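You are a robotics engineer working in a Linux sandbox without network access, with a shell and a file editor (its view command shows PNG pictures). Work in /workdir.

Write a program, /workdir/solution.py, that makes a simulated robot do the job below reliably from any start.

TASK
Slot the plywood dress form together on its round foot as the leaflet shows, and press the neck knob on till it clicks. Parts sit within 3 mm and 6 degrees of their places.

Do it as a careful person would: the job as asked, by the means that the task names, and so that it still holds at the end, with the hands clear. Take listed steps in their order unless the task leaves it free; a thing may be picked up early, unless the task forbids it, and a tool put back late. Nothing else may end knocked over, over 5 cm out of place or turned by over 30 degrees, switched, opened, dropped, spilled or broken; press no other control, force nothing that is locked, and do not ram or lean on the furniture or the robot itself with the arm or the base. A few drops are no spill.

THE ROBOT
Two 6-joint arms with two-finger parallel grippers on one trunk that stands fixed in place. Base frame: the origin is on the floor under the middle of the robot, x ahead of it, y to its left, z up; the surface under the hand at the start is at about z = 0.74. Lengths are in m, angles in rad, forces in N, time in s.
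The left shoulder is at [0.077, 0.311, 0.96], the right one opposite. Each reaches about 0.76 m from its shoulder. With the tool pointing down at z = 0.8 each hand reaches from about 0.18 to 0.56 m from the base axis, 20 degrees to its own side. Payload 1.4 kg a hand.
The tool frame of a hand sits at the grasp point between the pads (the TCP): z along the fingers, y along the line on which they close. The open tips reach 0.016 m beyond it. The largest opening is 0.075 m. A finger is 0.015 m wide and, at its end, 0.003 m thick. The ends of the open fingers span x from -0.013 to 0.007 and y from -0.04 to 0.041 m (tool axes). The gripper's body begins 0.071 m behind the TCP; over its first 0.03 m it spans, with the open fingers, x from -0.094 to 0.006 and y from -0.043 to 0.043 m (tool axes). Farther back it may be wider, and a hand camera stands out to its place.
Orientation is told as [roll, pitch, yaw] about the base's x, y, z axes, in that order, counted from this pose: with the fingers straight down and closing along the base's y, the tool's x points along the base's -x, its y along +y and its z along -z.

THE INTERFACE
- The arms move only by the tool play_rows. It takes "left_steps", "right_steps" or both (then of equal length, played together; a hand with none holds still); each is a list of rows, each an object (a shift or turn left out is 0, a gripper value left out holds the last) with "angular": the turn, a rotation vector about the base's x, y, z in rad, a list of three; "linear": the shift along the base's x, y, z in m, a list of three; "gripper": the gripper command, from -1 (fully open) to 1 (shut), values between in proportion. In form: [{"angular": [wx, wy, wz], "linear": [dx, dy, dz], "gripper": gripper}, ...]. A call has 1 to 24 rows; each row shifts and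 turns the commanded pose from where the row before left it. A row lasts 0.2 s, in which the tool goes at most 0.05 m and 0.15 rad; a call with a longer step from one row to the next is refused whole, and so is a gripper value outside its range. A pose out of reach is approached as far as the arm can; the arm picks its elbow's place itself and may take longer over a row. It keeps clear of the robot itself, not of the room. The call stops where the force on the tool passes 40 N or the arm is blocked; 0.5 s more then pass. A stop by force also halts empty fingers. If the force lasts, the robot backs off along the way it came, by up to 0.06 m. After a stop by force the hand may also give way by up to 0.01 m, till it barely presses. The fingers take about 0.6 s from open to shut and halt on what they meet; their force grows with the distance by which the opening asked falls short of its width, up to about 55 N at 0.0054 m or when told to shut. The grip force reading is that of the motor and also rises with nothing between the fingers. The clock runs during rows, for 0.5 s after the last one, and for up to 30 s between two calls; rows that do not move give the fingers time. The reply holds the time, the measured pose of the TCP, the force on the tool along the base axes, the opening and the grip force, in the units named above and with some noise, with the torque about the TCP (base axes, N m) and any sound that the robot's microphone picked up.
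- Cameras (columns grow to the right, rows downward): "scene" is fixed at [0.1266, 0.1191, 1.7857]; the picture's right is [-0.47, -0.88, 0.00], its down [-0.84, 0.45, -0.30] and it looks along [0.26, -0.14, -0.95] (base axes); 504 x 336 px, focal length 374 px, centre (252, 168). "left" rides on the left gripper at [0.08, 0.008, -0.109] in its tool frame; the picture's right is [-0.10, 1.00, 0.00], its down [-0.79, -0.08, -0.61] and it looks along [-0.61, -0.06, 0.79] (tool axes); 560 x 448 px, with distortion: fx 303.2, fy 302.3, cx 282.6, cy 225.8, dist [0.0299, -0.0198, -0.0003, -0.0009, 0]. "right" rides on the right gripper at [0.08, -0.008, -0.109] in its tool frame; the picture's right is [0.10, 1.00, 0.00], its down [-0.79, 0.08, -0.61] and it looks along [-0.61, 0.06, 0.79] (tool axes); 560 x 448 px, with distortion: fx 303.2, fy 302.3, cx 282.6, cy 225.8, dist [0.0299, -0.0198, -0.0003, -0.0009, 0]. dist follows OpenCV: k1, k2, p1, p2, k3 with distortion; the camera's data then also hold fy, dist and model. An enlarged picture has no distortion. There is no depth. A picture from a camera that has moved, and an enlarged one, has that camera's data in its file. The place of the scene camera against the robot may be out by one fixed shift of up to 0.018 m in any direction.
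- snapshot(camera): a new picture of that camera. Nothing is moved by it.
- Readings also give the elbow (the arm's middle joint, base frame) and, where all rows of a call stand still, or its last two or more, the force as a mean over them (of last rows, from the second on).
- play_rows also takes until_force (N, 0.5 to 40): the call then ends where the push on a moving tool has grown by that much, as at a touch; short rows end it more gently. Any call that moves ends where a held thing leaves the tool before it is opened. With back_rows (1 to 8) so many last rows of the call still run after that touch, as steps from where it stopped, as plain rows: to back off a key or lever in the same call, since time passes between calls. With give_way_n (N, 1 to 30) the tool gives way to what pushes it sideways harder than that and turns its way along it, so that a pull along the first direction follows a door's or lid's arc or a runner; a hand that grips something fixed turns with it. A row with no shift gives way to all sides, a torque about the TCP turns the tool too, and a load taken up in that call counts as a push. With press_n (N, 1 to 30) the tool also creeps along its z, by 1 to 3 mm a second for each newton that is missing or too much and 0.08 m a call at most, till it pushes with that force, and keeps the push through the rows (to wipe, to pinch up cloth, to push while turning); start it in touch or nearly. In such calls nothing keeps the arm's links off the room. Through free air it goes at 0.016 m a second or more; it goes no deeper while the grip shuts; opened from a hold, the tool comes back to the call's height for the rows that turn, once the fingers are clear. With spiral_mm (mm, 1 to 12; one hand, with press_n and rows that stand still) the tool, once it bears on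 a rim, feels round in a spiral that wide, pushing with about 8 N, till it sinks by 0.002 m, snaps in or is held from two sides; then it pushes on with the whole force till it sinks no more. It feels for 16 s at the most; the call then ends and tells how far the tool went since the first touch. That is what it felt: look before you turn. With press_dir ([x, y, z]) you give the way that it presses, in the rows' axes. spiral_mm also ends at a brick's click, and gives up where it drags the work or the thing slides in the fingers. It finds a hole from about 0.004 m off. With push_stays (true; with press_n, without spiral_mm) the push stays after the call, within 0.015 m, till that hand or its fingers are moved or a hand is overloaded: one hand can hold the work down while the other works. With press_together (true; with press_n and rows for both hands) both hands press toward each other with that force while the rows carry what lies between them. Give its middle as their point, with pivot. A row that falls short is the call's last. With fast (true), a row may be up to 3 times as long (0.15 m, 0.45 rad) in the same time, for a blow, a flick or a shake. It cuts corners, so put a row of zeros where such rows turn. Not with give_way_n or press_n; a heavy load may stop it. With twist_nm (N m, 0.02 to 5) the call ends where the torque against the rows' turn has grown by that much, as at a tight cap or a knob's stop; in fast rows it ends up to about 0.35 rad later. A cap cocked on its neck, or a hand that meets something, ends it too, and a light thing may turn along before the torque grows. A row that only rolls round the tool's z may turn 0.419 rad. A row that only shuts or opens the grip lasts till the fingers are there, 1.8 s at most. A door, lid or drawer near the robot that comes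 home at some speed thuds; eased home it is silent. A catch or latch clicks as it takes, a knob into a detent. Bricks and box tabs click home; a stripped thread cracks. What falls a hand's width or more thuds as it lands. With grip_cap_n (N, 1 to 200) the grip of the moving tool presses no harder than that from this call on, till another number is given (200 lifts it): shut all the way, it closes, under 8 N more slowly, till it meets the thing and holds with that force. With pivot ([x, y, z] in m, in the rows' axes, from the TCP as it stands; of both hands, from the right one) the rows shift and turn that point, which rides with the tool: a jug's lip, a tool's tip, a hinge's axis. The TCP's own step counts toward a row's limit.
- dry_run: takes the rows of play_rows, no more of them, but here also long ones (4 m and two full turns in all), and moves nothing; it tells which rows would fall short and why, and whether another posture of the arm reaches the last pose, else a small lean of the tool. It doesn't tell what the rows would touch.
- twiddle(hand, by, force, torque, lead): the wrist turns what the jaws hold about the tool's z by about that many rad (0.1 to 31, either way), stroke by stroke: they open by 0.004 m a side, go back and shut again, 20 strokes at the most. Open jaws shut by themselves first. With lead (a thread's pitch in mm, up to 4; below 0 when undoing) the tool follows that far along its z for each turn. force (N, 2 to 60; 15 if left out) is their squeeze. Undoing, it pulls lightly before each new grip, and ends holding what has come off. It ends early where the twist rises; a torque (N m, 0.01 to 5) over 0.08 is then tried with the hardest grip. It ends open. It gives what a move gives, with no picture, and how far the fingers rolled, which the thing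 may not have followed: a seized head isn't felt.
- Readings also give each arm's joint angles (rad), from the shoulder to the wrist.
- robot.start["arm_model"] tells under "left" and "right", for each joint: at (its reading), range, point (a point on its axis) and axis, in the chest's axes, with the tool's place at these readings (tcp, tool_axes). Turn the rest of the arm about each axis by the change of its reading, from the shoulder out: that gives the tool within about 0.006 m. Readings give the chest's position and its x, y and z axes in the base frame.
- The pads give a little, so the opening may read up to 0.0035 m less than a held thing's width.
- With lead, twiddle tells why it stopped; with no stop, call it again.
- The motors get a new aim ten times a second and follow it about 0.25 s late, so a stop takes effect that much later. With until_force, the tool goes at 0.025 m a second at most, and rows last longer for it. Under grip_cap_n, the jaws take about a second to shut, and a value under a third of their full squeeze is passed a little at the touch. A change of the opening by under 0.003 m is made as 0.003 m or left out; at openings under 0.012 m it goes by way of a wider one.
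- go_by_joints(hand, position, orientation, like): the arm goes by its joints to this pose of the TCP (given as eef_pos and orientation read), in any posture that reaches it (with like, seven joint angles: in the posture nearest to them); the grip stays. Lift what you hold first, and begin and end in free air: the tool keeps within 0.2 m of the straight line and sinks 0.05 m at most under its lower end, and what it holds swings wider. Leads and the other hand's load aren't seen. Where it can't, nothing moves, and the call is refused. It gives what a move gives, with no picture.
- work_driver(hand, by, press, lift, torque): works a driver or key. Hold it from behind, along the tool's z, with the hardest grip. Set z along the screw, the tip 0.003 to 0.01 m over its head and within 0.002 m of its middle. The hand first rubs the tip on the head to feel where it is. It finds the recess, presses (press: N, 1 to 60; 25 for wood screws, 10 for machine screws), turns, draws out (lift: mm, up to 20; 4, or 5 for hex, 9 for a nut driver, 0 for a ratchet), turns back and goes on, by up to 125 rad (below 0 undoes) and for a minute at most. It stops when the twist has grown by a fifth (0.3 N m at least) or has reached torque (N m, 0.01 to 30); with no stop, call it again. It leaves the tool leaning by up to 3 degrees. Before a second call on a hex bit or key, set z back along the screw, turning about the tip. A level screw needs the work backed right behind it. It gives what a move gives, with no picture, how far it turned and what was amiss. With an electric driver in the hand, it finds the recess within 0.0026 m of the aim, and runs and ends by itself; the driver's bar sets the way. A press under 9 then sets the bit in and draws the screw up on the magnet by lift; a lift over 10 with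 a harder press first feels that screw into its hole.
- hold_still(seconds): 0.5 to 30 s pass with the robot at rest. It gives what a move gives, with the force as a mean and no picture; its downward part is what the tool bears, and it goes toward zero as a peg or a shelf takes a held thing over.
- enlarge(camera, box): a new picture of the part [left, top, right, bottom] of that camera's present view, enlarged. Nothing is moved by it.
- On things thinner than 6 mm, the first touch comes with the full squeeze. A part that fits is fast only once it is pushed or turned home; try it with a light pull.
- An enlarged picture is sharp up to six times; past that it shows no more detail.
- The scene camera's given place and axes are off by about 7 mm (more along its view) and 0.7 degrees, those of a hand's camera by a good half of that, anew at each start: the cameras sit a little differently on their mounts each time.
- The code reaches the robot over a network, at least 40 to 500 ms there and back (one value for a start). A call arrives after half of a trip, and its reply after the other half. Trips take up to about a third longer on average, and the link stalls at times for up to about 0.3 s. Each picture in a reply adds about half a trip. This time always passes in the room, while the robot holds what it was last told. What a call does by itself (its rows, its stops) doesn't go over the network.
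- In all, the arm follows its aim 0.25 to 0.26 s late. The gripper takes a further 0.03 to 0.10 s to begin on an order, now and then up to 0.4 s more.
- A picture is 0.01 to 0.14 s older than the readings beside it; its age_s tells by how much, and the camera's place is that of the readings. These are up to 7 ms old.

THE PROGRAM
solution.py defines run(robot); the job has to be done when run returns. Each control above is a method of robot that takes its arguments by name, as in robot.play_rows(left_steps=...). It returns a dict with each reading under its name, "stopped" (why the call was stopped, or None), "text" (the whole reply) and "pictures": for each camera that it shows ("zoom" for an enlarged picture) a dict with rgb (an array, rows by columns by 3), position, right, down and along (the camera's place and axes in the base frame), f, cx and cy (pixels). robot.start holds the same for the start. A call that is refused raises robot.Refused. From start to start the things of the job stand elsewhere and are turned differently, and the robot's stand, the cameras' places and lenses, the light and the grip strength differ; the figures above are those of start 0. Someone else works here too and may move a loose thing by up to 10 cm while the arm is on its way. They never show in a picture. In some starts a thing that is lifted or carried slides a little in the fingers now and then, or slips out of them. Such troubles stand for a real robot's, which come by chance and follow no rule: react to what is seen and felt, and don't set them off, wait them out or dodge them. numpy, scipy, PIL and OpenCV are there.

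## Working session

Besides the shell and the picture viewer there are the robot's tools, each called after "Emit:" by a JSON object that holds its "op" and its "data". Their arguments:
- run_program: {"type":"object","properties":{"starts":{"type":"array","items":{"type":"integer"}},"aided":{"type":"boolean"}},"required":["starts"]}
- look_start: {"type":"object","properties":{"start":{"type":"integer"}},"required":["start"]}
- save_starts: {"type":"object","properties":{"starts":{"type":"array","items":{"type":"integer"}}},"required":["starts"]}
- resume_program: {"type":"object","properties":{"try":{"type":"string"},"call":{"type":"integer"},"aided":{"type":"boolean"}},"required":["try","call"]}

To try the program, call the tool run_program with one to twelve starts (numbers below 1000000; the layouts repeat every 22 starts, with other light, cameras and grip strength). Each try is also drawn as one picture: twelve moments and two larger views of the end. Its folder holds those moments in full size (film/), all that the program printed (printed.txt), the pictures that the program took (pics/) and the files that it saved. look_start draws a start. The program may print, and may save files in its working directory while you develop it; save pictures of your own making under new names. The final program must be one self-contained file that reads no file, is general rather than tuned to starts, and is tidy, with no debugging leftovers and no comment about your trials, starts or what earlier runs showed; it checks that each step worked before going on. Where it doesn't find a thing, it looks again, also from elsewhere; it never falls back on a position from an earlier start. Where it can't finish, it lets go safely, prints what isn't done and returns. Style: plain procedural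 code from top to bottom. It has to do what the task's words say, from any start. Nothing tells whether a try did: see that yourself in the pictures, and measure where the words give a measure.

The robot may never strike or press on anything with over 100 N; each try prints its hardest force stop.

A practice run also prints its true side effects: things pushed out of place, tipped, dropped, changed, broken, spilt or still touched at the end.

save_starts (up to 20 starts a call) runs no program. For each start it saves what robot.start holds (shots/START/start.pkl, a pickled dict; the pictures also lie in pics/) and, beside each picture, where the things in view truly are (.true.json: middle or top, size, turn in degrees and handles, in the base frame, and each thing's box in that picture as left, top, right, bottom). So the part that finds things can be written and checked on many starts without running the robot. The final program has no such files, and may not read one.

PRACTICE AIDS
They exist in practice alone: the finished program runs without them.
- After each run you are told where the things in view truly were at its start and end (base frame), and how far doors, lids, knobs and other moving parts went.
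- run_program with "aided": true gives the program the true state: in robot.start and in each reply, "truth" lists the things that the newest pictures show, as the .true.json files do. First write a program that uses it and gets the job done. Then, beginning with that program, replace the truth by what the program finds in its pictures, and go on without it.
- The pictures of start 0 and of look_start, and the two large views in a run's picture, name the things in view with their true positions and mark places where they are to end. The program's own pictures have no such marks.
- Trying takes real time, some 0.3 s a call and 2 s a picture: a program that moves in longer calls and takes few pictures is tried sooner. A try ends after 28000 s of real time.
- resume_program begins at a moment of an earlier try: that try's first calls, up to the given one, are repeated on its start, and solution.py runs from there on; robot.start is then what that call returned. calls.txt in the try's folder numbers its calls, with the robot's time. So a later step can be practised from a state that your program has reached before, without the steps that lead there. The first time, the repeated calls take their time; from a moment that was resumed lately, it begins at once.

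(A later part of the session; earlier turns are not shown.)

```bash
cd /workdir/dev; cat build.sh; cat src/a_*.py src/b_*.py src/c_*.py
```

```text
#!/bin/bash
# build.sh [test file | final]
cd /workdir/dev
cat src/*.py > core.py
if [ "$1" = final ]; then cp core.py ../solution.py; else cat core.py hooks.py $1 > ../solution.py; fi
python3 -c "import ast;ast.parse(open('/workdir/solution.py').read())"
"""Slot the plywood dress form together on its foot and press the neck knob on.

Every part is known by its outline. One Kalman filter holds the poses of the parts together with the
errors of both arms and cameras; each picture is matched against the outlines and fed into it.
One hand carries a part while the camera of the other watches the joint.
Poses are 4 x 4 matrices in metres; outlines, spreads and angles are written in mm and degrees.
"""
from itertools import islice, product

import cv2
import numpy as np
from scipy.spatial import ConvexHull
from scipy.spatial.transform import Rotation

MM = 0.001
X, Y, Z = np.eye(3)
RANDOM = np.random.default_rng(0)


class Setback(Exception):
    """A step went wrong in a way that calls for a fresh look and another go."""


# ---------------------------------------------------------------- geometry

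def unit(v):
    return v / np.maximum(np.linalg.norm(v, axis=-1, keepdims=True), 1e-12)


def spin(vector):
    return cv2.Rodrigues(np.asarray(vector, float))[0]


def turn(axis, degrees):
    return spin(np.radians(degrees) * axis)


def pose(axes=np.eye(3), place=(0, 0, 0)):
    T = np.eye(4)
    T[:3, :3], T[:3, 3] = axes, place
    return T


def inverse(T):
    return pose(T[:3, :3].T, -T[:3, :3].T @ T[:3, 3])


def apply(T, points):
    return np.asarray(points) @ T[:3, :3].T + T[:3, 3]


def shifted(T, step):
    return pose(T[:3, :3], T[:3, 3] + step)


def swivel(centre, degrees):
    """The move that turns things about an upright line."""
    return pose(place=centre) @ pose(turn(Z, degrees)) @ pose(place=-centre)


def from_twist(twist):
    return pose(spin(twist[:3]), twist[3:])


def to_twist(T):
    return np.r_[Rotation.from_matrix(T[:3, :3]).as_rotvec(), T[:3, 3]]


def adjoint(T):
    A = np.zeros((6, 6))
    A[:3, :3] = A[3:, 3:] = T[:3, :3]
    A[3:, :3] = np.cross(T[:3, 3], T[:3, :3].T).T
    return A


def apart(A, B):
    """The distance between two poses in mm and in degrees."""
    twist = to_twist(inverse(A) @ B)
    return np.linalg.norm(twist[3:]) / MM, np.degrees(np.linalg.norm(twist[:3]))


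def heading_of(direction):
    return np.degrees(np.arctan2(direction[1], direction[0]))


def wrapped(degrees, period=360):
    return (degrees + period / 2) % period - period / 2


def variances(spread):
    """The covariance of a twist whose spread is given as three angles and three lengths."""
    return np.diag(np.r_[np.radians(spread[:3]), np.multiply(spread[3:], MM)] ** 2)


# ---------------------------------------------------------------- shapes

UPRIGHT = np.array([X, Z, -Y]).T


def circle(radius, count=96):
    angles = np.arange(count) * 2 * np.pi / count
    return np.c_[np.cos(angles), np.sin(angles)] * np.reshape(radius, (-1, 1))


def slab(loops, low, high, axes=np.eye(3)):
    """A solid cut from sheet, with a signed distance map of its outline."""
    outline = np.concatenate(loops)
    corner, size = outline.min(0) - 12, np.ptp(outline, axis=0) + 24
    cell = max(0.25, size.max() / 600)
    mask = np.zeros((size[::-1] / cell).astype(int) + 1, np.uint8)
    cv2.fillPoly(mask, [np.round((loop - corner) / cell * 16).astype(np.int32) for loop in loops], 1, shift=4)
    field = cv2.distanceTransform(1 - mask, cv2.DIST_L2, 5) - cv2.distanceTransform(mask, cv2.DIST_L2, 5)
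    return dict(axes=axes, field=field * cell * MM, corner=corner * MM, cell=cell * MM,
                low=np.r_[outline.min(0), low] * MM, high=np.r_[outline.max(0), high] * MM)


def outline_distance(solid, points):
    index = (points[..., :2] - solid['corner']) / solid['cell']
    inside = np.clip(np.round(index).astype(int), 0, np.array(solid['field'].shape[::-1]) - 1)
    beyond = np.linalg.norm(np.trunc(index - inside), axis=-1) * solid['cell']
    return solid['field'][inside[..., 1], inside[..., 0]] + beyond


def solid_distance(solid, points):
    points = points @ solid['axes']
    sideways = outline_distance(solid, points)
    through = np.maximum(solid['low'][2] - points[..., 2], points[..., 2] - solid['high'][2])
    return np.hypot(np.maximum(sideways, 0), np.maximum(through, 0)) + np.minimum(np.maximum(sideways, through), 0)


def rim(loop, height, side, step, axes=np.eye(3)):
    """Edge samples round a face that looks along side * z: point, tangent, both normals, is it a crease."""
    rows = []
    for a, b in zip(loop, np.roll(loop, -1, 0)):
        t, count = unit(b - a), int(np.linalg.norm(b - a) / step + 0.65)
        for k in range(count):
            point = np.r_[a + (b - a) * (k + 0.5) / count, height] * MM
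            rows.append(np.r_[axes @ point, axes @ [*t, 0], axes @ [0, 0, side], axes @ [t[1], -t[0], 0], 1])
    return np.array(rows)


def face(solid, side, step):
    """Points well inside one face of a slab, each with its normal."""
    grid = np.mgrid[tuple(slice(solid['low'][i], solid['high'][i], step * MM) for i in (0, 1))].reshape(2, -1).T
    grid = grid[outline_distance(solid, grid) < -2 * MM]
    points = np.c_[grid, np.full(len(grid), solid['high' if side > 0 else 'low'][2])]
    return np.c_[points @ solid['axes'].T, np.tile(solid['axes'][:, 2] * side, (len(grid), 1))]


def sheet_shape(loops, low, high, colour, axes=np.eye(3), step=1.6):
    solid = slab(loops, low, high, axes)
    edges = [rim(loop, height, side, step, axes) for loop in loops for height, side in ((low, -1), (high, 1))]
    return dict(solids=[solid], edges=np.concatenate(edges), colour=colour,
                skin=np.r_[face(solid, 1, 2.5 * step), face(solid, -1, 2.5 * step)])


def panel_shape(colour, one_side, other_side=None):
    outline = np.r_[one_side, np.array(other_side or one_side)[::-1] * [-1, 1]]
    return sheet_shape([outline], -2, 2, colour, UPRIGHT)


def hoop_shape(colour, outer, inner):
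    crests = np.cos(np.pi * wrapped(np.arange(144), 6) / 6)
    return sheet_shape([circle(outer - 1.3 * (1 - crests), 144), circle(inner, 60)[::-1]], 0, 4, colour, step=2.4)


def foot_shape():
    arm = np.array([(2.45, 2.45), (22.8, 2.45), (22.8, -2.45)])
    cross = np.concatenate([arm @ turn(Z, 90 * k)[:2, :2] for k in range(4)])
    top, bottom = slab([circle(58), cross], -14, 0), slab([circle(59)], -22, -14)
    edges = np.r_[rim(circle(58), 0, 1, 3), rim(cross, 0, 1, 1.6), rim(circle(59), -22, -1, 3)]
    return dict(solids=[top, bottom], edges=edges, skin=face(top, 1, 8), colour='orange')


def knob_shape():
    profile = np.array([(8.7, 10), (8.7, 0), (13, 0), (13, 18), (12, 20.7), (5.1, 27), (0, 27)]) * MM
    along = unit(np.diff(profile, axis=0))
    normals = np.c_[along[:, 1], 0 * along[:, 0], -along[:, 0]]
    corners, along = np.insert(profile, 1, 0, axis=1), np.insert(along, 1, 0, axis=1)
    half, edges, skin = turn(Z, 5), [], []
    for angle in range(0, 360, 10):
        R = turn(Z, angle)
        for i in range(1, 5 if angle % 30 else 6):
            edges.append(np.r_[R @ corners[i], R @ Y, R @ normals[i - 1], R @ normals[i], i in (1, 2, 5)])
        for i, count in ((1, 1), (2, 9), (3, 1), (4, 4)):
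            for k in range(count):
                point, normal = R @ (corners[i] + (corners[i + 1] - corners[i]) * (k + 0.5) / count), R @ normals[i]
                edges.append(np.r_[point, R @ along[i], half @ normal, half.T @ normal, 0])
                skin.append(np.r_[point, normal])
    solids = [slab([circle(13)], 0, 18), slab([circle(9)], 17, 23), slab([circle(5)], 22, 27)]
    return dict(solids=solids, edges=np.array(edges), skin=np.array(skin[::2]), colour='orange')


def slot_below(depth):
    return [(2.2, depth), (2.2, 1.5), (3.7, 0)]


def slot_above(top, floor):
    return [(3.7, top), (2.2, top - 1.5), (2.2, floor)]


SKIRT = [(21, 0), (22, 1), (22, 12), (53, 12), (50, 28), (41.4, 28), (41.4, 32.5), (38.6, 54), (30.4, 54),
         (30.4, 58.5), (27.6, 78), (19.4, 78), (19.4, 83), (13, 102)]
SHOULDER = [(13, 0), (12.6, 12), (13.6, 23), (21.1, 44.5), (22.1, 56), (27, 64), (25, 70), (8, 77.5), (8, 86.3),
            (6.3, 88)]
NECK = [(12, 44), (12, 52), (8, 52), (8, 62.3), (6.3, 64)]
SQUARE = np.array([(-1, -1), (1, -1), (1, 1), (-1, 1)]) / 2
SHAPES = {
    'foot': foot_shape(),
    'short skirt': panel_shape('tan', SKIRT + slot_above(102, 57)),
    'tall skirt': panel_shape('tan', slot_below(57) + SKIRT + [(13, 126)] + slot_above(126, 114)),
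    'large hoop': hoop_shape('teal', 54, 42),
    'middle hoop': hoop_shape('yellow', 43, 31),
    'small hoop': hoop_shape('white', 32, 20),
    'wide bodice': panel_shape('pink', slot_below(12) + SHOULDER + slot_above(88, 48)),
    'narrow bodice': panel_shape('pink', slot_below(24) + [(13, 0), (15, 10), (22, 20), (23, 26), (18.5, 35)] + NECK,
                                 slot_below(24) + [(13, 0), (14.5, 18), (16, 32)] + NECK),
    'knob': knob_shape(),
    'panel board': sheet_shape([SQUARE * (250, 280)], -8, 0, 'white', step=7),
}
SHAPES['hoop board'] = SHAPES['panel board']
PANELS = ('short skirt', 'tall skirt', 'wide bodice', 'narrow bodice')
HOOPS = ('large hoop', 'middle hoop', 'small hoop')
BOARDS = {'panel board': PANELS, 'hoop board': HOOPS}
# The outline of the rail that a panel stands in, and those of the two blocks under a hoop with a margin.
STANDS = {name: [SQUARE * (60, 17)] for name in PANELS}
STANDS.update({name: [SQUARE * (radius, 15) + (0, side * (radius - 7)) for side in (1, -1)]
               for name, radius in zip(HOOPS, (54, 43, 32))})
# Hues as the logarithms of red over green and of green over blue, then the tolerance of each.
HUES = {'orange': (0.33, 0.35, 0.15, 0.17), 'tan': (0.2, 0.31, 0.12, 0.16), 'pink': (0.42, -0.08, 0.19, 0.16),
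        'teal': (-0.27, -0.07, 0.19, 0.16), 'yellow': (0.23, 0.74, 0.16, 0.36), 'white': (0.03, 0.04, 0.13, 0.16)}
TABLE = 0.74


def middle_of(name):
    points = SHAPES[name]['edges'][:, :3]
    return (points.min(0) + points.max(0)) / 2


def radius_of(name):
    return np.linalg.norm(SHAPES[name]['edges'][:, :3] - middle_of(name), axis=1).max()


# ---------------------------------------------------------------- arms and grippers

HANDS = {'left': 1, 'right': -1}
DOWN = np.diag([-1.0, 1, -1])
FLANGE = np.array([[0, 0, 1.0], [0, 1, 0], [-1, 0, 0]])
LOWEST = np.array([-2.583, -1.536, 0.035, -1.536, 0.035, -2.059])
HIGHEST = np.array([3.019, 2.059, 3.054, 1.536, 3.107, 2.059])
STRAIGHT = np.array([0, 0, np.pi / 2, 0, np.pi / 2, 0])
MASSES = np.array([0, 0, 1.15, 0.75, 0.6, 0, 0.75])
YIELD = np.array([0, 0.0006, 0.0008, 0.006, 0.01, 0])
STIFFNESS = np.array([80, 80, 80, 10, 10, 10])
WIDEST = 0.075
PAD = np.array([1.5, 0, 6.5]) * MM
# Cross-sections of a finger in the tool's frame: z, far x, near x, inner and outer y from the pad.
FINGER = np.array([(12.5, -4.8, 7.1, 0, 2.6), (-13.8, -28, 7.1, 1, 7.2), (-45, -61, 7.4, 2.5, 20),
                   (-58, -94, 7.5, 3, 25), (-70, -94, 7.5, 4, 25)])
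PALM = np.array([(x, y, z) for x in (-94, 7) for y in (-45, 45) for z in (-70, -105)]) * MM
# The camera, its stalk, the housing and the wrist as balls: x, y, z, radius.
BALLS = np.array([(88, 0, -120, 30), (40, 0, -135, 22), (-44, 0, -115, 42), (-44, 0, -170, 85)]) * MM


def shoulder(hand):
    return np.array([0.06, 0.3 * HANDS[hand], 0.96])


def tool_axes(heading, pitch):
    """Fingers that lean forward from straight down by the pitch and close across the heading."""
    return turn(Z, heading) @ turn(Y, -pitch) @ DOWN


def arm_chain(hand, joints):
    """A point and the axis of each joint, and the tool's pose."""
    side = HANDS[hand]
    links = ((shoulder(hand), -side * Z), ((0.02, 0, 0), Y), ((0, 0, 0.264), Y), ((0.245, 0, 0.06), Y),
             ((0.074, 0, 0), side * Z), ((0, 0, 0), -side * X))
    R, point, points, axes = np.eye(3), np.zeros(3), [], []
    for (offset, axis), angle in zip(links, joints - STRAIGHT):
        point = point + R @ offset
        points.append(point)
        axes.append(R @ axis)
        R = R @ spin(axis * angle)
    return np.array(points), np.array(axes), pose(R @ FLANGE, point + R @ [0.1663, 0, -0.044])


def arm_joints(hand, T):
    """The joint angles for a tool pose, and how far it lies inside the arm's reach."""
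    side = HANDS[hand]
    wrist = apply(T, [-0.044, 0, -0.1663]) - shoulder(hand)
    swing = np.arctan2(wrist[1], wrist[0])
    R = spin(-swing * Z) @ T[:3, :3] @ FLANGE.T
    pitch, yaw = np.arctan2(-R[2, 0], R[0, 0]), np.arcsin(np.clip(R[1, 0], -1, 1))
    rest = (spin(pitch * Y) @ spin(yaw * Z)).T @ R
    out, up = np.hypot(*wrist[:2]) - 0.02 - 0.074 * np.cos(pitch), wrist[2] + 0.074 * np.sin(pitch)
    upper, fore = 0.264, np.hypot(0.245, 0.06)
    bend = np.arccos(np.clip((out ** 2 + up ** 2 - upper ** 2 - fore ** 2) / (2 * upper * fore), -1, 1))
    lift = np.arctan2(out, up) - np.arctan2(fore * np.sin(bend), upper + fore * np.cos(bend))
    elbow = bend + np.arctan2(0.06, 0.245)
    joints = STRAIGHT + [-side * swing, lift, elbow - np.pi / 2, pitch - lift - elbow + np.pi / 2, side * yaw,
                         -side * np.arctan2(rest[2, 1], rest[1, 1])]
    return joints, upper + fore - np.hypot(out, up)


def gravity_torques(hand, joints):
    points, axes, T = arm_chain(hand, joints)
    arms = np.r_[points, [apply(T, [-0.03, 0, -0.1])]] - points[:, None]
    torques = arms[..., 0] * axes[:, None, 1] - arms[..., 1] * axes[:, None, 0]
    return 9.81 * np.triu(torques * MASSES, 1).sum(1)


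def pressing(hand, joints):
    """The change of the joints' aims that makes the pads press straight down with one newton more."""
    points, axes, T = arm_chain(hand, joints)
    return (np.cross(Z, apply(T, PAD) - points) * axes).sum(1) * (1 / STIFFNESS + YIELD)


def finger_corners(sections, side, opening):
    return np.array([(x, side * (y + opening / 2 / MM), z) for z, far, near, inner, outer in sections
                     for x in (far, near) for y in (inner, outer)]) * MM


def finger_edges(opening):
    """Samples of the edges that outline the fingers in the hand's own camera."""
    lines = (((7.1, 0.3, 12.5), (7.1, 2.5, 12.5), 3), ((7.1, 2.5, 12.5), (7, 7.2, -13.8), 16),
             ((7, 7.2, -13.8), (7.5, 24.2, -55.7), 24), ((-4.8, -0.6, 11.7), (-50.8, 2.2, -39.2), 24))
    rows = []
    for side in (1, -1):
        for a, b, count in lines:
            a, b = ((np.array(end) * MM + Y * opening / 2) * [1, side, 1] for end in (a, b))
            rows += [np.r_[a + (b - a) * t, unit(b - a)] for t in np.linspace(0, 1, count + 4)[2:-2]]
    return np.array(rows)


def gripper_hulls(opening):
    corners = [finger_corners(FINGER[k:end], side, opening) for side in (1, -1) for k, end in ((0, 2), (1, 3), (2, 5))]
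    return [ConvexHull(points).equations for points in corners + [PALM]]


def gripper_balls(opening):
    """Balls that cover the hand: x, y, z, radius."""
    sections = np.array([np.interp(np.arange(-12.5, 70, 3.3), -FINGER[:, 0], column) for column in FINGER.T]).T
    spans = np.concatenate([finger_corners(sections, side, opening) for side in (1, -1)]).reshape(-1, 2, 2, 3)
    fingers = np.concatenate([np.linspace(far, near, min(int((near - far)[0, 0] / 0.0035) + 2, 9)).reshape(-1, 3)
                              for far, near in spans])
    palm = [(x, y, -78, 8) for x in np.linspace(-86, -1, 9) for y in np.linspace(-37, 37, 8)]
    return np.r_[np.c_[fingers, 0.15 * np.maximum(-0.04 - fingers[:, 0], 0)], np.array(palm) * MM, BALLS]
```

```bash
cd /workdir/dev; ls -la src src_043 | head -40; diff -r src src_043 | head -150; tail -30 ../solution.py
```

```text
src:
total 116
drwxr-xr-x 2 agent agent  4096 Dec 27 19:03 .
drwxr-xr-x 9 agent agent  4096 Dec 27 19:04 ..
-rw-r--r-- 1 agent agent  2482 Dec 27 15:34 a_geometry.py
-rw-r--r-- 1 agent agent  7449 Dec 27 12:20 b_shapes.py
-rw-r--r-- 1 agent agent  5356 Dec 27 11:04 c_arm.py
-rw-r--r-- 1 agent agent  7221 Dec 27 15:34 d_world.py
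-rw-r--r-- 1 agent agent 16225 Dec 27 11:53 e_vision.py
-rw-r--r-- 1 agent agent 11635 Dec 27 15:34 f_motion.py
-rw-r--r-- 1 agent agent 14357 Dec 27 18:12 g_finding.py
-rw-r--r-- 1 agent agent  9759 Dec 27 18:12 h_grips.py
-rw-r--r-- 1 agent agent 13470 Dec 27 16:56 i_handling.py
-rw-r--r-- 1 agent agent  7057 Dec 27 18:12 j_task.py

src_043:
total 8
drwxr-xr-x 2 agent agent 4096 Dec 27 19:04 .
drwxr-xr-x 9 agent agent 4096 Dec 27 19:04 ..
Only in src: a_geometry.py
Only in src: b_shapes.py
Only in src: c_arm.py
Only in src: d_world.py
Only in src: e_vision.py
Only in src: f_motion.py
Only in src: g_finding.py
Only in src: h_grips.py
Only in src: i_handling.py
Only in src: j_task.py
    if a != world['turned']: print('SAY turned', world['turned'])
def _resume(robot, run, n=None):
    world = _pk.load(open(f'/workdir/runs/{run}/' + (f'w{n:03d}.pkl' if n else 'wend.pkl'), 'rb'))
    world = world[0] if n else world
    world['robot'] = _Proxy(robot); _S['world'] = world; _S['n'] = 500
    world.setdefault('stands', {}); world.setdefault('misses', []); world.setdefault('width', 0); world.setdefault('goes', 0)
    if 'lens' not in world:
        world['lens'] = {s: dict(f=374. if s == 'scene' else 303.2, centre=np.array((252., 168) if s == 'scene' else (282.6, 225.8)), size=np.array((504, 336) if s == 'scene' else (560, 448)), white=world['white'][s]) for s in world['white']}
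    return world
def new_world(robot):
    _S['world'] = _new_world(_Proxy(robot)); return _S['world']
def run(robot):
    try: (_test if '_test' in globals() else _run)(robot)
    except Exception: print(_tb.format_exc())
    finally: _flush(); _pk.dump(_state(_S['world']), open('wend.pkl', 'wb')); _print('views', _S['n'], 'calls', _S['calls'], 'real', round(_time.time() - _S['t0']), 'sim', _S['world']['reply']['time_s'])

import re as _re
_AT = {80015: ('043_start80015', 19, 1), 80033: ('043_start80033', 237, 8), 80028: ('043_start80028', 183, 7), 80019: ('043_start80019', 38, 2)}
def _test(robot):
    run_, n, upto = _AT[int(_re.search(r'start(\d+)', _os.getcwd()).group(1))]
    world = _resume(robot, run_, n); world['setbacks'] = world['setbacks'][-1:]
    for h in HANDS: note_tool(world, h, read_pose(robot.start, h))
    for _ in range(30):
        name = next((name for name in SEATS if name not in world['seated']), 'knob')
        if world['clicked'] or len(world['setbacks']) > (2 if upto == 8 else 7) or len(world['seated']) >= upto and upto < 8:
            break
        if not attempt(world, advance, name):
            attempt(world, recover, name)
    print('SAY seated', world['seated'])
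    if upto == 8: report(world)
```

```bash
cd /workdir/dev; cat src/d_*.py src/e_*.py
```

```text
# ---------------------------------------------------------------- the filter

ARM_SPREADS = {'base': (0.5, 0.8, 0.5, 6, 6, 6), 'camera': (0.4, 0.4, 0.4, 5, 5, 5)}
JOINT_SPREAD = np.radians([0.9, 0.6, 0.6, 2.2, 2.2, 2.2])
WOBBLE = (0.2, 0.2, 0.2, 0.8, 0.8, 0.8)
ARM_ERRORS = [f'{hand} {part}' for hand in HANDS for part in ('base', 'joints', 'sag', 'camera')]
NAMES = ['scene', *SHAPES, *HANDS, *ARM_ERRORS]
SLOTS = {name: slice(6 * k, 6 * k + 6) for k, name in enumerate(NAMES)}
SIZE = 6 * len(NAMES)


def picture_pose(picture):
    axes = np.array([picture[key] for key in ('right', 'down', 'along')]).T
    return pose(Rotation.from_matrix(axes).as_matrix(), picture['position'])


def read_pose(reply, hand):
    return pose(Rotation.from_euler('xyz', reply[hand + '_orientation']).as_matrix() @ DOWN, reply[hand + '_eef_pos'])


def new_world(robot):
    """All that is known: the filter's state and covariance, and what each thing rests on or in."""
    world = dict(robot=robot, x=np.zeros(SIZE), P=np.zeros((SIZE, SIZE)), local={}, parent={}, reply=robot.start,
                 told={}, aim={}, mount={}, lens={}, racked=set(), last_seen={}, seated=[], turned=0, clicked=False,
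                 setbacks=[], misses=[], width=0, goes=0, stands={})
    put(world, 'scene', picture_pose(robot.start['pictures']['scene']), None, variances((0.7, 0.7, 0.7, 12, 12, 12)))
    for hand in HANDS:
        world['told'][hand] = world['aim'][hand] = read_pose(robot.start, hand)
        world['mount'][hand] = inverse(world['told'][hand]) @ picture_pose(robot.start['pictures'][hand])
        put(world, hand + ' base', pose(place=shoulder(hand)), None, variances(ARM_SPREADS['base']))
        put(world, hand + ' joints', None, None, np.diag(JOINT_SPREAD ** 2))
        put(world, hand + ' sag', None, None, np.diag((0.8 * YIELD) ** 2))
        put(world, hand, np.eye(4), None, variances(WOBBLE))
        put(world, hand + ' camera', world['mount'][hand], hand, variances(ARM_SPREADS['camera']))
    return world


def put(world, name, local, parent, covariance):
    slot = SLOTS[name]
    world['local'][name], world['parent'][name] = local, parent
    world['x'][slot] = world['P'][slot] = world['P'][:, slot] = 0
    world['P'][slot, slot] = covariance


def things(world):
    return [name for name in SHAPES if name in world['local']]


def held_by(world, hand):
    return next((name for name in things(world) if world['parent'][name] == hand), None)


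def joint_errors(world, hand, torques):
    return world['x'][SLOTS[hand + ' joints']] + (YIELD + world['x'][SLOTS[hand + ' sag']]) * torques


def base_error(world, hand):
    return where(world, hand + ' base') @ pose(place=-shoulder(hand))


def true_tool(world, hand, joints):
    """Where the tool truly is at these joint readings."""
    bent = joints + joint_errors(world, hand, gravity_torques(hand, joints))
    return base_error(world, hand) @ arm_chain(hand, bent)[2] @ from_twist(world['x'][SLOTS[hand]])


def frame(world, name):
    """The pose of a body in the base frame, and how its twist there depends on the state."""
    T, J = np.eye(4), np.zeros((6, SIZE))
    if name in HANDS:
        joints = arm_joints(name, world['told'][name])[0]
        torques = gravity_torques(name, joints)
        points, axes, T = arm_chain(name, joints + joint_errors(world, name, torques))
        T, J = base_error(world, name) @ T, frame(world, name + ' base')[1]
        screws = adjoint(base_error(world, name)) @ np.c_[axes, np.cross(points, axes)].T
        J[:, SLOTS[name + ' joints']], J[:, SLOTS[name + ' sag']] = screws, screws * torques
    elif world['parent'][name]:
        T, J = frame(world, world['parent'][name])
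    T = T @ world['local'][name] @ from_twist(world['x'][SLOTS[name]])
    J[:, SLOTS[name]] += adjoint(T)
    return T, J


def where(world, name):
    return frame(world, name)[0]


def middle(world, name):
    return apply(where(world, name), middle_of(name))


def relative(world, base, name):
    """The pose of a body seen from another, and how its own twist depends on the state."""
    (A, Ja), (B, Jb) = frame(world, base), frame(world, name)
    return inverse(A) @ B, adjoint(inverse(B)) @ (Jb - Ja)


def attach(world, name, parent):
    """From now on the thing moves with this parent, or with nothing."""
    T, J = frame(world, name)
    T, D = relative(world, parent, name) if parent else (T, adjoint(inverse(T)) @ J)
    F = np.eye(SIZE)
    F[SLOTS[name]] = D
    world['local'][name], world['parent'][name], world['P'] = T, parent, F @ world['P'] @ F.T
    world['x'][SLOTS[name]] = 0


def about(T, centre, spread):
    """The covariance of a body's own twist when it stirs about a point, in the base frame's axes."""
    A = adjoint(inverse(T) @ pose(place=centre))
    return A @ variances(spread) @ A.T


def loosen(world, name, spread):
    T = where(world, name)
    world['P'][SLOTS[name], SLOTS[name]] += about(T, T[:3, 3], spread)


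def unrest(world, name):
    """How a thing may have stirred unseen, for one unit of doubt."""
    Q, parent, T = np.zeros((SIZE, SIZE)), world['parent'][name], where(world, name)
    if parent in HANDS:
        own = about(T, where(world, parent)[:3, 3], (1, 1, 1, 0.7, 0.7, 0.7))
    elif parent:
        Q, own = unrest(world, parent), about(T, T[:3, 3], (0.5, 0.5, 0.5, 0.3, 0.3, 0.8))
    else:
        lean = 0.05 if name == 'foot' else 0.7
        own = about(T, T[:3, 3], (lean, lean, 1.2, 1, 1, lean / 2))
    Q[SLOTS[name], SLOTS[name]] += own + variances((0, 0, 2.5 * (name in HOOPS), 0, 0, 0))
    return Q


def absorb(world, camera, name, seen, noise):
    """Take in a measured pose of a body in a camera's frame."""
    start, P = world['x'], world['P']
    for _ in range(3):
        T, D = relative(world, camera, name)
        S = D @ P @ D.T + noise
        gain = np.linalg.solve(S, D @ P).T
        world['x'] = start + gain @ (to_twist(inverse(T) @ seen) + D @ (world['x'] - start))
    P = P - gain @ S @ gain.T
    world['P'] = (P + P.T) / 2
    for thing in things(world):
        world['local'][thing] = world['local'][thing] @ from_twist(world['x'][SLOTS[thing]])
        world['x'][SLOTS[thing]] = 0


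def note_tool(world, hand, told):
    """Take in a new reading of a tool; what its model does not explain fades as it travels."""
    distance, angle = apart(world['told'][hand], told)
    keep, slot = np.exp(-(distance + 3 * angle + 1 + 4 * (distance > 0.3)) / 150), SLOTS[hand]
    world['told'][hand] = told
    world['x'][slot] *= keep
    world['P'][slot] *= keep
    world['P'][:, slot] *= keep
    world['P'][slot, slot] += (1 - keep ** 2) * variances(WOBBLE)
    slot = SLOTS[hand + ' joints']
    world['P'][slot, slot] += (1 - keep ** 2) * np.diag((0.015 * JOINT_SPREAD) ** 2)


def joints_for(world, hand, T):
    """The joint readings at which the tool truly has this pose, and the margin left to the arm's limits."""
    T = inverse(base_error(world, hand)) @ T @ inverse(from_twist(world['x'][SLOTS[hand]]))
    joints, slack = arm_joints(hand, T)
    joints = joints - joint_errors(world, hand, gravity_torques(hand, joints))
    return joints, min(slack, 0.1 * np.minimum(joints - LOWEST, HIGHEST - joints).min())


# ---------------------------------------------------------------- vision

RAIL = 0.013
TONES = np.array([(1 / 3, 1.5, 0), (1 / 3, -1.5, 1.2), (1 / 3, 0, -1.2)], np.float32)


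def sample(image, pixels):
    pixels = pixels.astype(np.float32)
    return cv2.remap(image, pixels[..., 0], pixels[..., 1], cv2.INTER_LINEAR)


def white_of(picture):
    """The hue that white has in a camera, from the brightest unclipped pixels of a wide picture."""
    rgb = picture['rgb'].reshape(-1, 3)
    levels = np.log(rgb[rgb.max(1) < 252] + 4.0)
    hues = -np.diff(levels[levels.sum(1) > np.percentile(levels.sum(1), 88)], axis=1)
    return np.clip(np.median(hues, axis=0), (-0.08, 0), (0.1, 0.17))


def make_view(picture, camera, white):
    """A picture without distortion, with its hues, its gradients and the distances from its edges."""
    rgb, f = picture['rgb'], picture['f']
    if 'dist' in picture:
        lens = np.array([[f, 0, picture['cx']], [0, picture['fy'], picture['cy']], [0, 0, 1]])
        maps = cv2.initUndistortRectifyMap(lens, picture['dist'], None, lens * [1, f / lens[1, 1], 1],
                                           rgb.shape[1::-1], cv2.CV_32F)
        rgb = cv2.remap(rgb, *maps, cv2.INTER_CUBIC, borderMode=cv2.BORDER_REPLICATE)
    levels = np.log(cv2.GaussianBlur(rgb.astype(np.float32), (0, 0), 1.2) + 4)
    hues = -np.diff(levels, axis=2) - white * np.clip((255 - rgb.max(2, keepdims=True)) / 10, 0, 1)
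    smooth = cv2.GaussianBlur(rgb.astype(np.float32), (0, 0), 0.9)
    brightest = cv2.GaussianBlur(cv2.dilate(smooth, np.ones((9, 9))), (0, 0), 2) + 15
    gx, gy = (cv2.Sobel(smooth, cv2.CV_32F, *order, scale=1 / 7) / brightest @ TONES for order in ((1, 0), (0, 1)))
    xx, xy, yy = (gx * gx).sum(2), (gx * gy).sum(2), (gy * gy).sum(2)
    angle, strength = 0.5 * np.arctan2(2 * xy, xx - yy), np.sqrt(xx + yy)
    grid, across = np.dstack(np.indices(angle.shape)[::-1]), np.dstack([np.cos(angle), np.sin(angle)])
    ahead, behind = sample(strength, grid + across), sample(strength, grid - across)
    ridge = (strength > 0.02) & (strength >= ahead) & (strength > behind)
    lines = [ridge & (np.abs(wrapped(np.degrees(angle) - 15 * k, 180)) < 17) for k in range(12)]
    distances = [cv2.distanceTransform((~line).astype(np.uint8), cv2.DIST_L2, 3) for line in lines]
    return dict(camera=camera, rgb=rgb, f=f, centre=np.array([picture['cx'], picture['cy']]) - 0.5, gx=gx, gy=gy,
                size=np.array(rgb.shape[1::-1]), hues=hues, light=levels.mean(2), distances=np.minimum(distances, 99))


def likeness(view, colour):
    """For each pixel, from 0 to 1, how well it has that colour."""
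    if colour not in view:
        off = (((view['hues'] - HUES[colour][:2]) / HUES[colour][2:]) ** 2).sum(2)
        darkest = np.percentile(view['light'], 95) - 0.9 if colour == 'white' else 3.0
        view[colour] = (np.clip(4 * (view['light'] - darkest), 0, 1) / (1 + off ** 3)).astype(np.float32)
    return view[colour]


def project(view, points):
    return points[..., :2] / np.maximum(points[..., 2:], 0.01) * view['f'] + view['centre']


def in_picture(view, points, border=4):
    pixels = project(view, points)
    return (points[..., 2] > 0.03) & (pixels > border).all(-1) & (pixels < view['size'] - 1 - border).all(-1)


def look_up(image, pixels, *layer):
    pixels = np.clip(np.round(pixels).astype(int), 0, (image.shape[-1] - 1, image.shape[-2] - 1))
    return image[(*layer, pixels[..., 1], pixels[..., 0])]


def edge_normals(T, edges, shifts=0):
    """The unit normals of edge samples in the picture, and the nearest of the twelve directions."""
    points, tangents = apply(T, edges[:, :3]) + shifts, edges[:, 3:6] @ T[:3, :3].T
    along = tangents[:, :2] * points[..., 2:] - points[..., :2] * tangents[:, 2:]
    normals = unit(along[..., ::-1] * [-1, 1])
    return normals, np.round(heading_of(normals.T).T / 15).astype(int) % 12


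def nearness(view, points, directions, blur):
    """For rows of edge points, from 0 to 1, how near they lie to edges of the picture that run their way."""
    near = 1 / (1 + (look_up(view['distances'], project(view, points), directions) / blur) ** 2)
    return np.where(in_picture(view, points, 0), near, 0.15).mean(-1)


def behind_slab(solid, points, eye, margin):
    points = points @ solid['axes']
    rays = eye @ solid['axes'] - points + 1e-9
    a, b = (solid['low'] - margin - points) / rays, (solid['high'] + margin - points) / rays
    enter, leave = np.maximum(np.minimum(a, b).max(1), 0), np.minimum(np.maximum(a, b).min(1), 1)
    hidden = enter < leave
    t = enter[hidden, None] + (leave - enter)[hidden, None] * np.linspace(0, 1, 14)
    passed = points[hidden, None] + t[..., None] * rays[hidden, None]
    hidden[hidden] = (outline_distance(solid, passed) < margin - 0.2 * MM).any(1)
    return hidden


def behind_hull(planes, points, eye, margin):
    slopes = (eye - points) @ planes[:, :3].T + 1e-9
    t = (margin - points @ planes[:, :3].T - planes[:, 3]) / slopes
    return np.where(slopes < 0, t, 0).max(1) < np.where(slopes > 0, t, 1).min(1)


def screens(world, camera, name):
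    """All that may hide a thing from a camera: a test, its shape, and the camera's pose in its frame."""
    eye = where(world, camera)
    found = [(behind_slab, solid, inverse(where(world, other)) @ eye) for other in things(world)
             if other != name and other not in BOARDS for solid in SHAPES[other]['solids']]
    return found + [(behind_hull, hull, inverse(where(world, hand)) @ eye) for hand in HANDS
                    for hull in gripper_hulls(world['reply'][hand + '_opening'])]


def in_sight(view, points, others):
    """Which of these points in the camera's frame lie in the picture and behind none of the screens."""
    shown = in_picture(view, points)
    for test, shape, eye in others:
        shown[shown] = ~test(shape, apply(eye, points[shown]), eye[:3, 3], 0.7 * MM)
    return shown


def facing(name, T, racked):
    """The edge and skin samples of a thing that look toward the camera."""
    edges, skin, eye = SHAPES[name]['edges'], SHAPES[name]['skin'], inverse(T)[:3, 3]
    rays = unit(eye - edges[:, :3])
    one, other = (rays * edges[:, 6:9]).sum(1) > 0, (rays * edges[:, 9:12]).sum(1) > 0
    edges = edges[((one != other) | one & (edges[:, 12] > 0)) & (np.abs((rays * edges[:, 3:6]).sum(1)) < 0.97)]
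    skin = skin[(unit(eye - skin[:, :3]) * skin[:, 3:]).sum(1) > 0.25]
    lowest = RAIL if racked else -1
    return edges[edges[:, 2] > lowest], skin[skin[:, 2] > lowest]


def visible(view, name, T, racked, others):
    """The edge and skin samples that a view shows of a thing at this pose, and their share of the edges."""
    edges, skin = facing(name, T, racked)
    points = np.r_[edges[:, :3] + 0.4 * MM * (edges[:, 6:9] + edges[:, 9:12]), skin[:, :3] + 0.4 * MM * skin[:, 3:]]
    shown = np.ones(len(points), bool)
    for solid in SHAPES[name]['solids']:
        shown &= ~behind_slab(solid, points, inverse(T)[:3, 3], 0)
    whole = shown[:len(edges)].sum()
    shown[shown] = in_sight(view, apply(T, points[shown]), others)
    return edges[shown[:len(edges)]], skin[shown[len(edges):]], shown[:len(edges)].sum() / max(whole, 1)


def thinned(rows, count):
    return rows[np.linspace(0, len(rows) - 1, min(len(rows), count)).astype(int)]


def best_twist(view, edges, T, covariance):
    """Draw poses from the covariance and breed the one whose edges lie best on those of the picture."""
    edges = thinned(edges, 150)
    directions, root = edge_normals(T, edges)[1], np.linalg.cholesky(covariance + 1e-12 * np.eye(6))

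    def placed(draws):
        twists = draws @ root.T
        axes = T[:3, :3] @ Rotation.from_rotvec(twists[:, :3]).as_matrix()
        return (edges[:, :3] @ axes.transpose(0, 2, 1) + apply(T, twists[:, 3:])[:, None]).astype(np.float32)

    def scores(draws, blur):
        return nearness(view, placed(draws), directions, blur) - 0.004 * (draws ** 2).sum(1)

    motion = 20 * (project(view, placed(0.05 * np.eye(6))) - project(view, placed(np.zeros((1, 6))))).reshape(6, -1)
    power, modes = np.linalg.eigh(motion @ motion.T / len(edges))
    pixels = np.sqrt(np.maximum(power, 1e-9))
    blur = max(1.5, pixels.max() / 7)
    draws = RANDOM.normal(size=(2000, 6)) @ (modes * np.minimum(1.2, pixels / blur / 2)).T
    draws[0] = 0
    draws = draws[np.r_[0, np.argsort(-scores(draws, blur))[:19]]]
    while True:
        for _ in range(2):
            steps = RANDOM.normal(size=(len(draws), 30, 6)) @ (modes * np.minimum(0.5, 0.5 * blur / pixels)).T
            steps[:, 0] = 0
            brood = draws[:, None] + steps
            marks = scores(brood.reshape(-1, 6), blur).reshape(len(draws), -1)
            draws, marks = brood[np.arange(len(draws)), marks.argmax(1)], marks.max(1)
        if blur <= 1.5:
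            return root @ draws[marks.argmax()]
        draws, blur = draws[np.argsort(-marks)[:max(6, len(draws) * 2 // 3)]], max(1.5, 0.6 * blur)


def edge_offsets(view, pixels, normals, blur):
    """How far along its normal the picture's edge lies from each sample, and how sure that is."""
    steps = np.arange(-int(2.5 * blur) - 2, int(2.5 * blur) + 3)
    places = pixels[:, None] + normals[:, None] * steps[:, None]
    gx, gy = sample(view['gx'], places), sample(view['gy'], places)
    nx, ny = normals[:, 0, None, None], normals[:, 1, None, None]
    across, along = np.linalg.norm(gx * nx + gy * ny, axis=2), np.linalg.norm(gy * nx - gx * ny, axis=2)
    before, peak, after = across[:, :-2], across[:, 1:-1], across[:, 2:]
    clean = np.maximum(peak - 1.5 * along[:, 1:-1] - 0.006, 0) * (peak > before) * (peak >= after)
    offsets = steps[1:-1] + np.clip(0.5 * (before - after) / np.minimum(before - 2 * peak + after, -1e-9), -1, 1)
    weights = clean / (clean + 0.025) * np.exp(-0.5 * (offsets / blur) ** 2)
    total = weights.sum(1)
    return (weights * offsets).sum(1) / (total + 1e-9), total / (total + 0.15)


def fit_edges(view, edges, T, twist, covariance):
    """Settle the edges on the picture's: the pose, its covariance and the share of edges borne out."""
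    prior = np.linalg.inv(covariance + 1e-12 * np.eye(6))
    finest = max(0.8, 0.22 * MM * view['f'] / apply(T, edges[:, :3].mean(0))[2])
    for blur in finest * np.array([2.5, 2, 1.5, 1.2, 1, 1, 1]):
        seen = T @ from_twist(twist)
        points, normals = apply(seen, edges[:, :3]), edge_normals(seen, edges)[0]
        slopes = np.c_[normals, -(normals * points[:, :2]).sum(1) / points[:, 2]] * view['f'] / points[:, 2:]
        slopes = slopes @ seen[:3, :3]
        H = np.c_[np.cross(edges[:, :3], slopes), slopes]
        offsets, sure = edge_offsets(view, project(view, points), normals, blur)
        weighed = H.T * sure / (1.5 * finest) ** 2
        twist = twist + np.linalg.solve(weighed @ H + prior, weighed @ offsets - prior @ twist)
    centre = edges[:, :3].mean(0)
    depth = np.r_[0, 0, 0, inverse(seen)[:3, 3] - centre] * 0.2 * MM / np.linalg.norm(edges[:, :3].std(0))
    bias = np.outer(depth, depth) + about(np.eye(4), centre, (0.2, 0.2, 0.2, 0.1, 0.1, 0.1))
    return T @ from_twist(twist), np.linalg.inv(weighed @ H + prior / 25) + bias, np.mean(sure > 0.5)


def measure(view, name, T, covariance, racked, others):
    """Match a thing in a view near this pose: how much of it shows, and how well its edges and colour are borne out."""
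    edges = visible(view, name, T, racked, others)[0]
    if len(edges) < 25:
        return dict(support=0, colour=0, share=0)
    twist = best_twist(view, edges, T, covariance)
    edges, skin, share = visible(view, name, T @ from_twist(twist), racked, others)
    if len(edges) < 25:
        return dict(support=0, colour=0, share=0)
    seen, noise, support = fit_edges(view, edges, T, twist, covariance)
    hues = look_up(likeness(view, SHAPES[name]['colour']), project(view, apply(seen, skin[:, :3])))
    colour = (hues.sum() + 3) / (len(hues) + 3)
    noise = noise + variances((0.4, 0.4, 0.3, 1.5, 1.5, 1.5)) * (name in BOARDS)
    return dict(pose=seen, noise=noise, share=share, skin=len(skin), colour=colour,
                support=support / (0.87 if name in HOOPS else 1))


def take_in(world, camera, name, match):
    """Take in a match unless it is too surprising; only a plain one may show that the thing has stirred."""
    Q, (T, D) = unrest(world, name), relative(world, camera, name)
    for hand in set(HANDS) & {world['parent'][camera]} - {world['parent'][name]}:
        Q[SLOTS[hand], SLOTS[hand]] += variances(WOBBLE) / 2
    surprise = to_twist(inverse(T) @ match['pose'])
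    held = world['parent'][name] in HANDS
    plain = match['share'] > 0.4 and match['support'] > 0.7 and (held or match['colour'] > 0.2)
    for stir in (0.07, 0.3, 1, 3, 10)[:5 if plain else 2]:
        P = world['P'] + stir ** 2 * Q
        if surprise @ np.linalg.solve(D @ P @ D.T + match['noise'], surprise) < 16:
            world['P'] = P
            absorb(world, camera, name, match['pose'], match['noise'])
            return True
    return False


def elsewhere(view, name, one, other):
    """Whether two matches show a thing at different places in the picture."""
    a, b = (project(view, apply(match['pose'], SHAPES[name]['edges'][:, :3])) for match in (one, other))
    return np.linalg.norm(a - b, axis=1).mean() > 4


def observe(world, view, name, doubts=(0.7, 3)):
    """Measure a known thing in a view, searching ever wider, and take it in; true if it was seen."""
    camera, Q, matches = view['camera'], unrest(world, name), []
    (T, D), others = relative(world, camera, name), screens(world, camera, name)
    for doubt in doubts:
        match = measure(view, name, T, D @ (world['P'] + doubt ** 2 * Q) @ D.T, name in world['racked'], others)
        if match['support'] > 0.62 and all(elsewhere(view, name, match, nearer) for nearer in matches):
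            matches.append(match)
        if match['support'] > 0.84 or not match['share']:
            break
    return any(take_in(world, camera, name, match) for match in sorted(matches, key=lambda match: -match['support']))


def calibrate_camera(world, hand, picture):
    """Find where the camera sits on its hand from the outline of the open fingers."""
    view, edges = make_view(picture, hand + ' camera', 0), finger_edges(WIDEST)
    T, D = relative(world, view['camera'], hand)
    covariance = D @ world['P'] @ D.T
    seen, noise, support = fit_edges(view, edges, T, best_twist(view, edges, T, 2 * covariance), covariance)
    if support > 0.6:
        absorb(world, view['camera'], hand, seen, noise)
    return support > 0.6


def star(spot, radius):
    return spot + radius * np.r_[np.eye(3), -np.eye(3)]


def take_view(world, source, points):
    """A picture from the scene camera or a hand's, enlarged so that these points fill it."""
    lens, camera = world['lens'][source], source + ' camera' * (source in HANDS)
    size = lens['size']
    pixels = np.clip(project(lens, apply(inverse(where(world, camera)), points)), 0, size)
    span = size * np.clip((np.ptp(pixels, axis=0) / size).max(), 1 / 4.5, 1)
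    corner = np.clip((pixels.min(0) + pixels.max(0) - span) / 2, 0, size - span)
    if span[0] > 0.9 * size[0]:
        picture = world['robot'].snapshot(camera=source)['pictures'][source]
    else:
        box = np.r_[corner, corner + span].tolist()
        picture = world['robot'].enlarge(camera=source, box=box)['pictures']['zoom']
    return make_view(picture, camera, lens['white'])


def look(world, hand, names, also=(), above=0):
    """Take one picture of what these things show above a height; returns those seen in it."""
    points = np.concatenate([apply(where(world, name), thinned(SHAPES[name]['edges'], 40)[:, :3]) for name in names])
    points[:, 2] = np.maximum(points[:, 2], above)
    D = relative(world, hand + ' camera', names[0])[1]
    border = 0.009 + 2.5 * np.sqrt(np.trace((D @ world['P'] @ D.T)[3:, 3:]) / 3)
    view = take_view(world, hand, np.concatenate([star(point, border) for point in points]))
    seen = {name for name in names if observe(world, view, name, (0.7, 3, 9))}
    return seen | {name for name in also if name in things(world) and name not in names and observe(world, view, name)}
```

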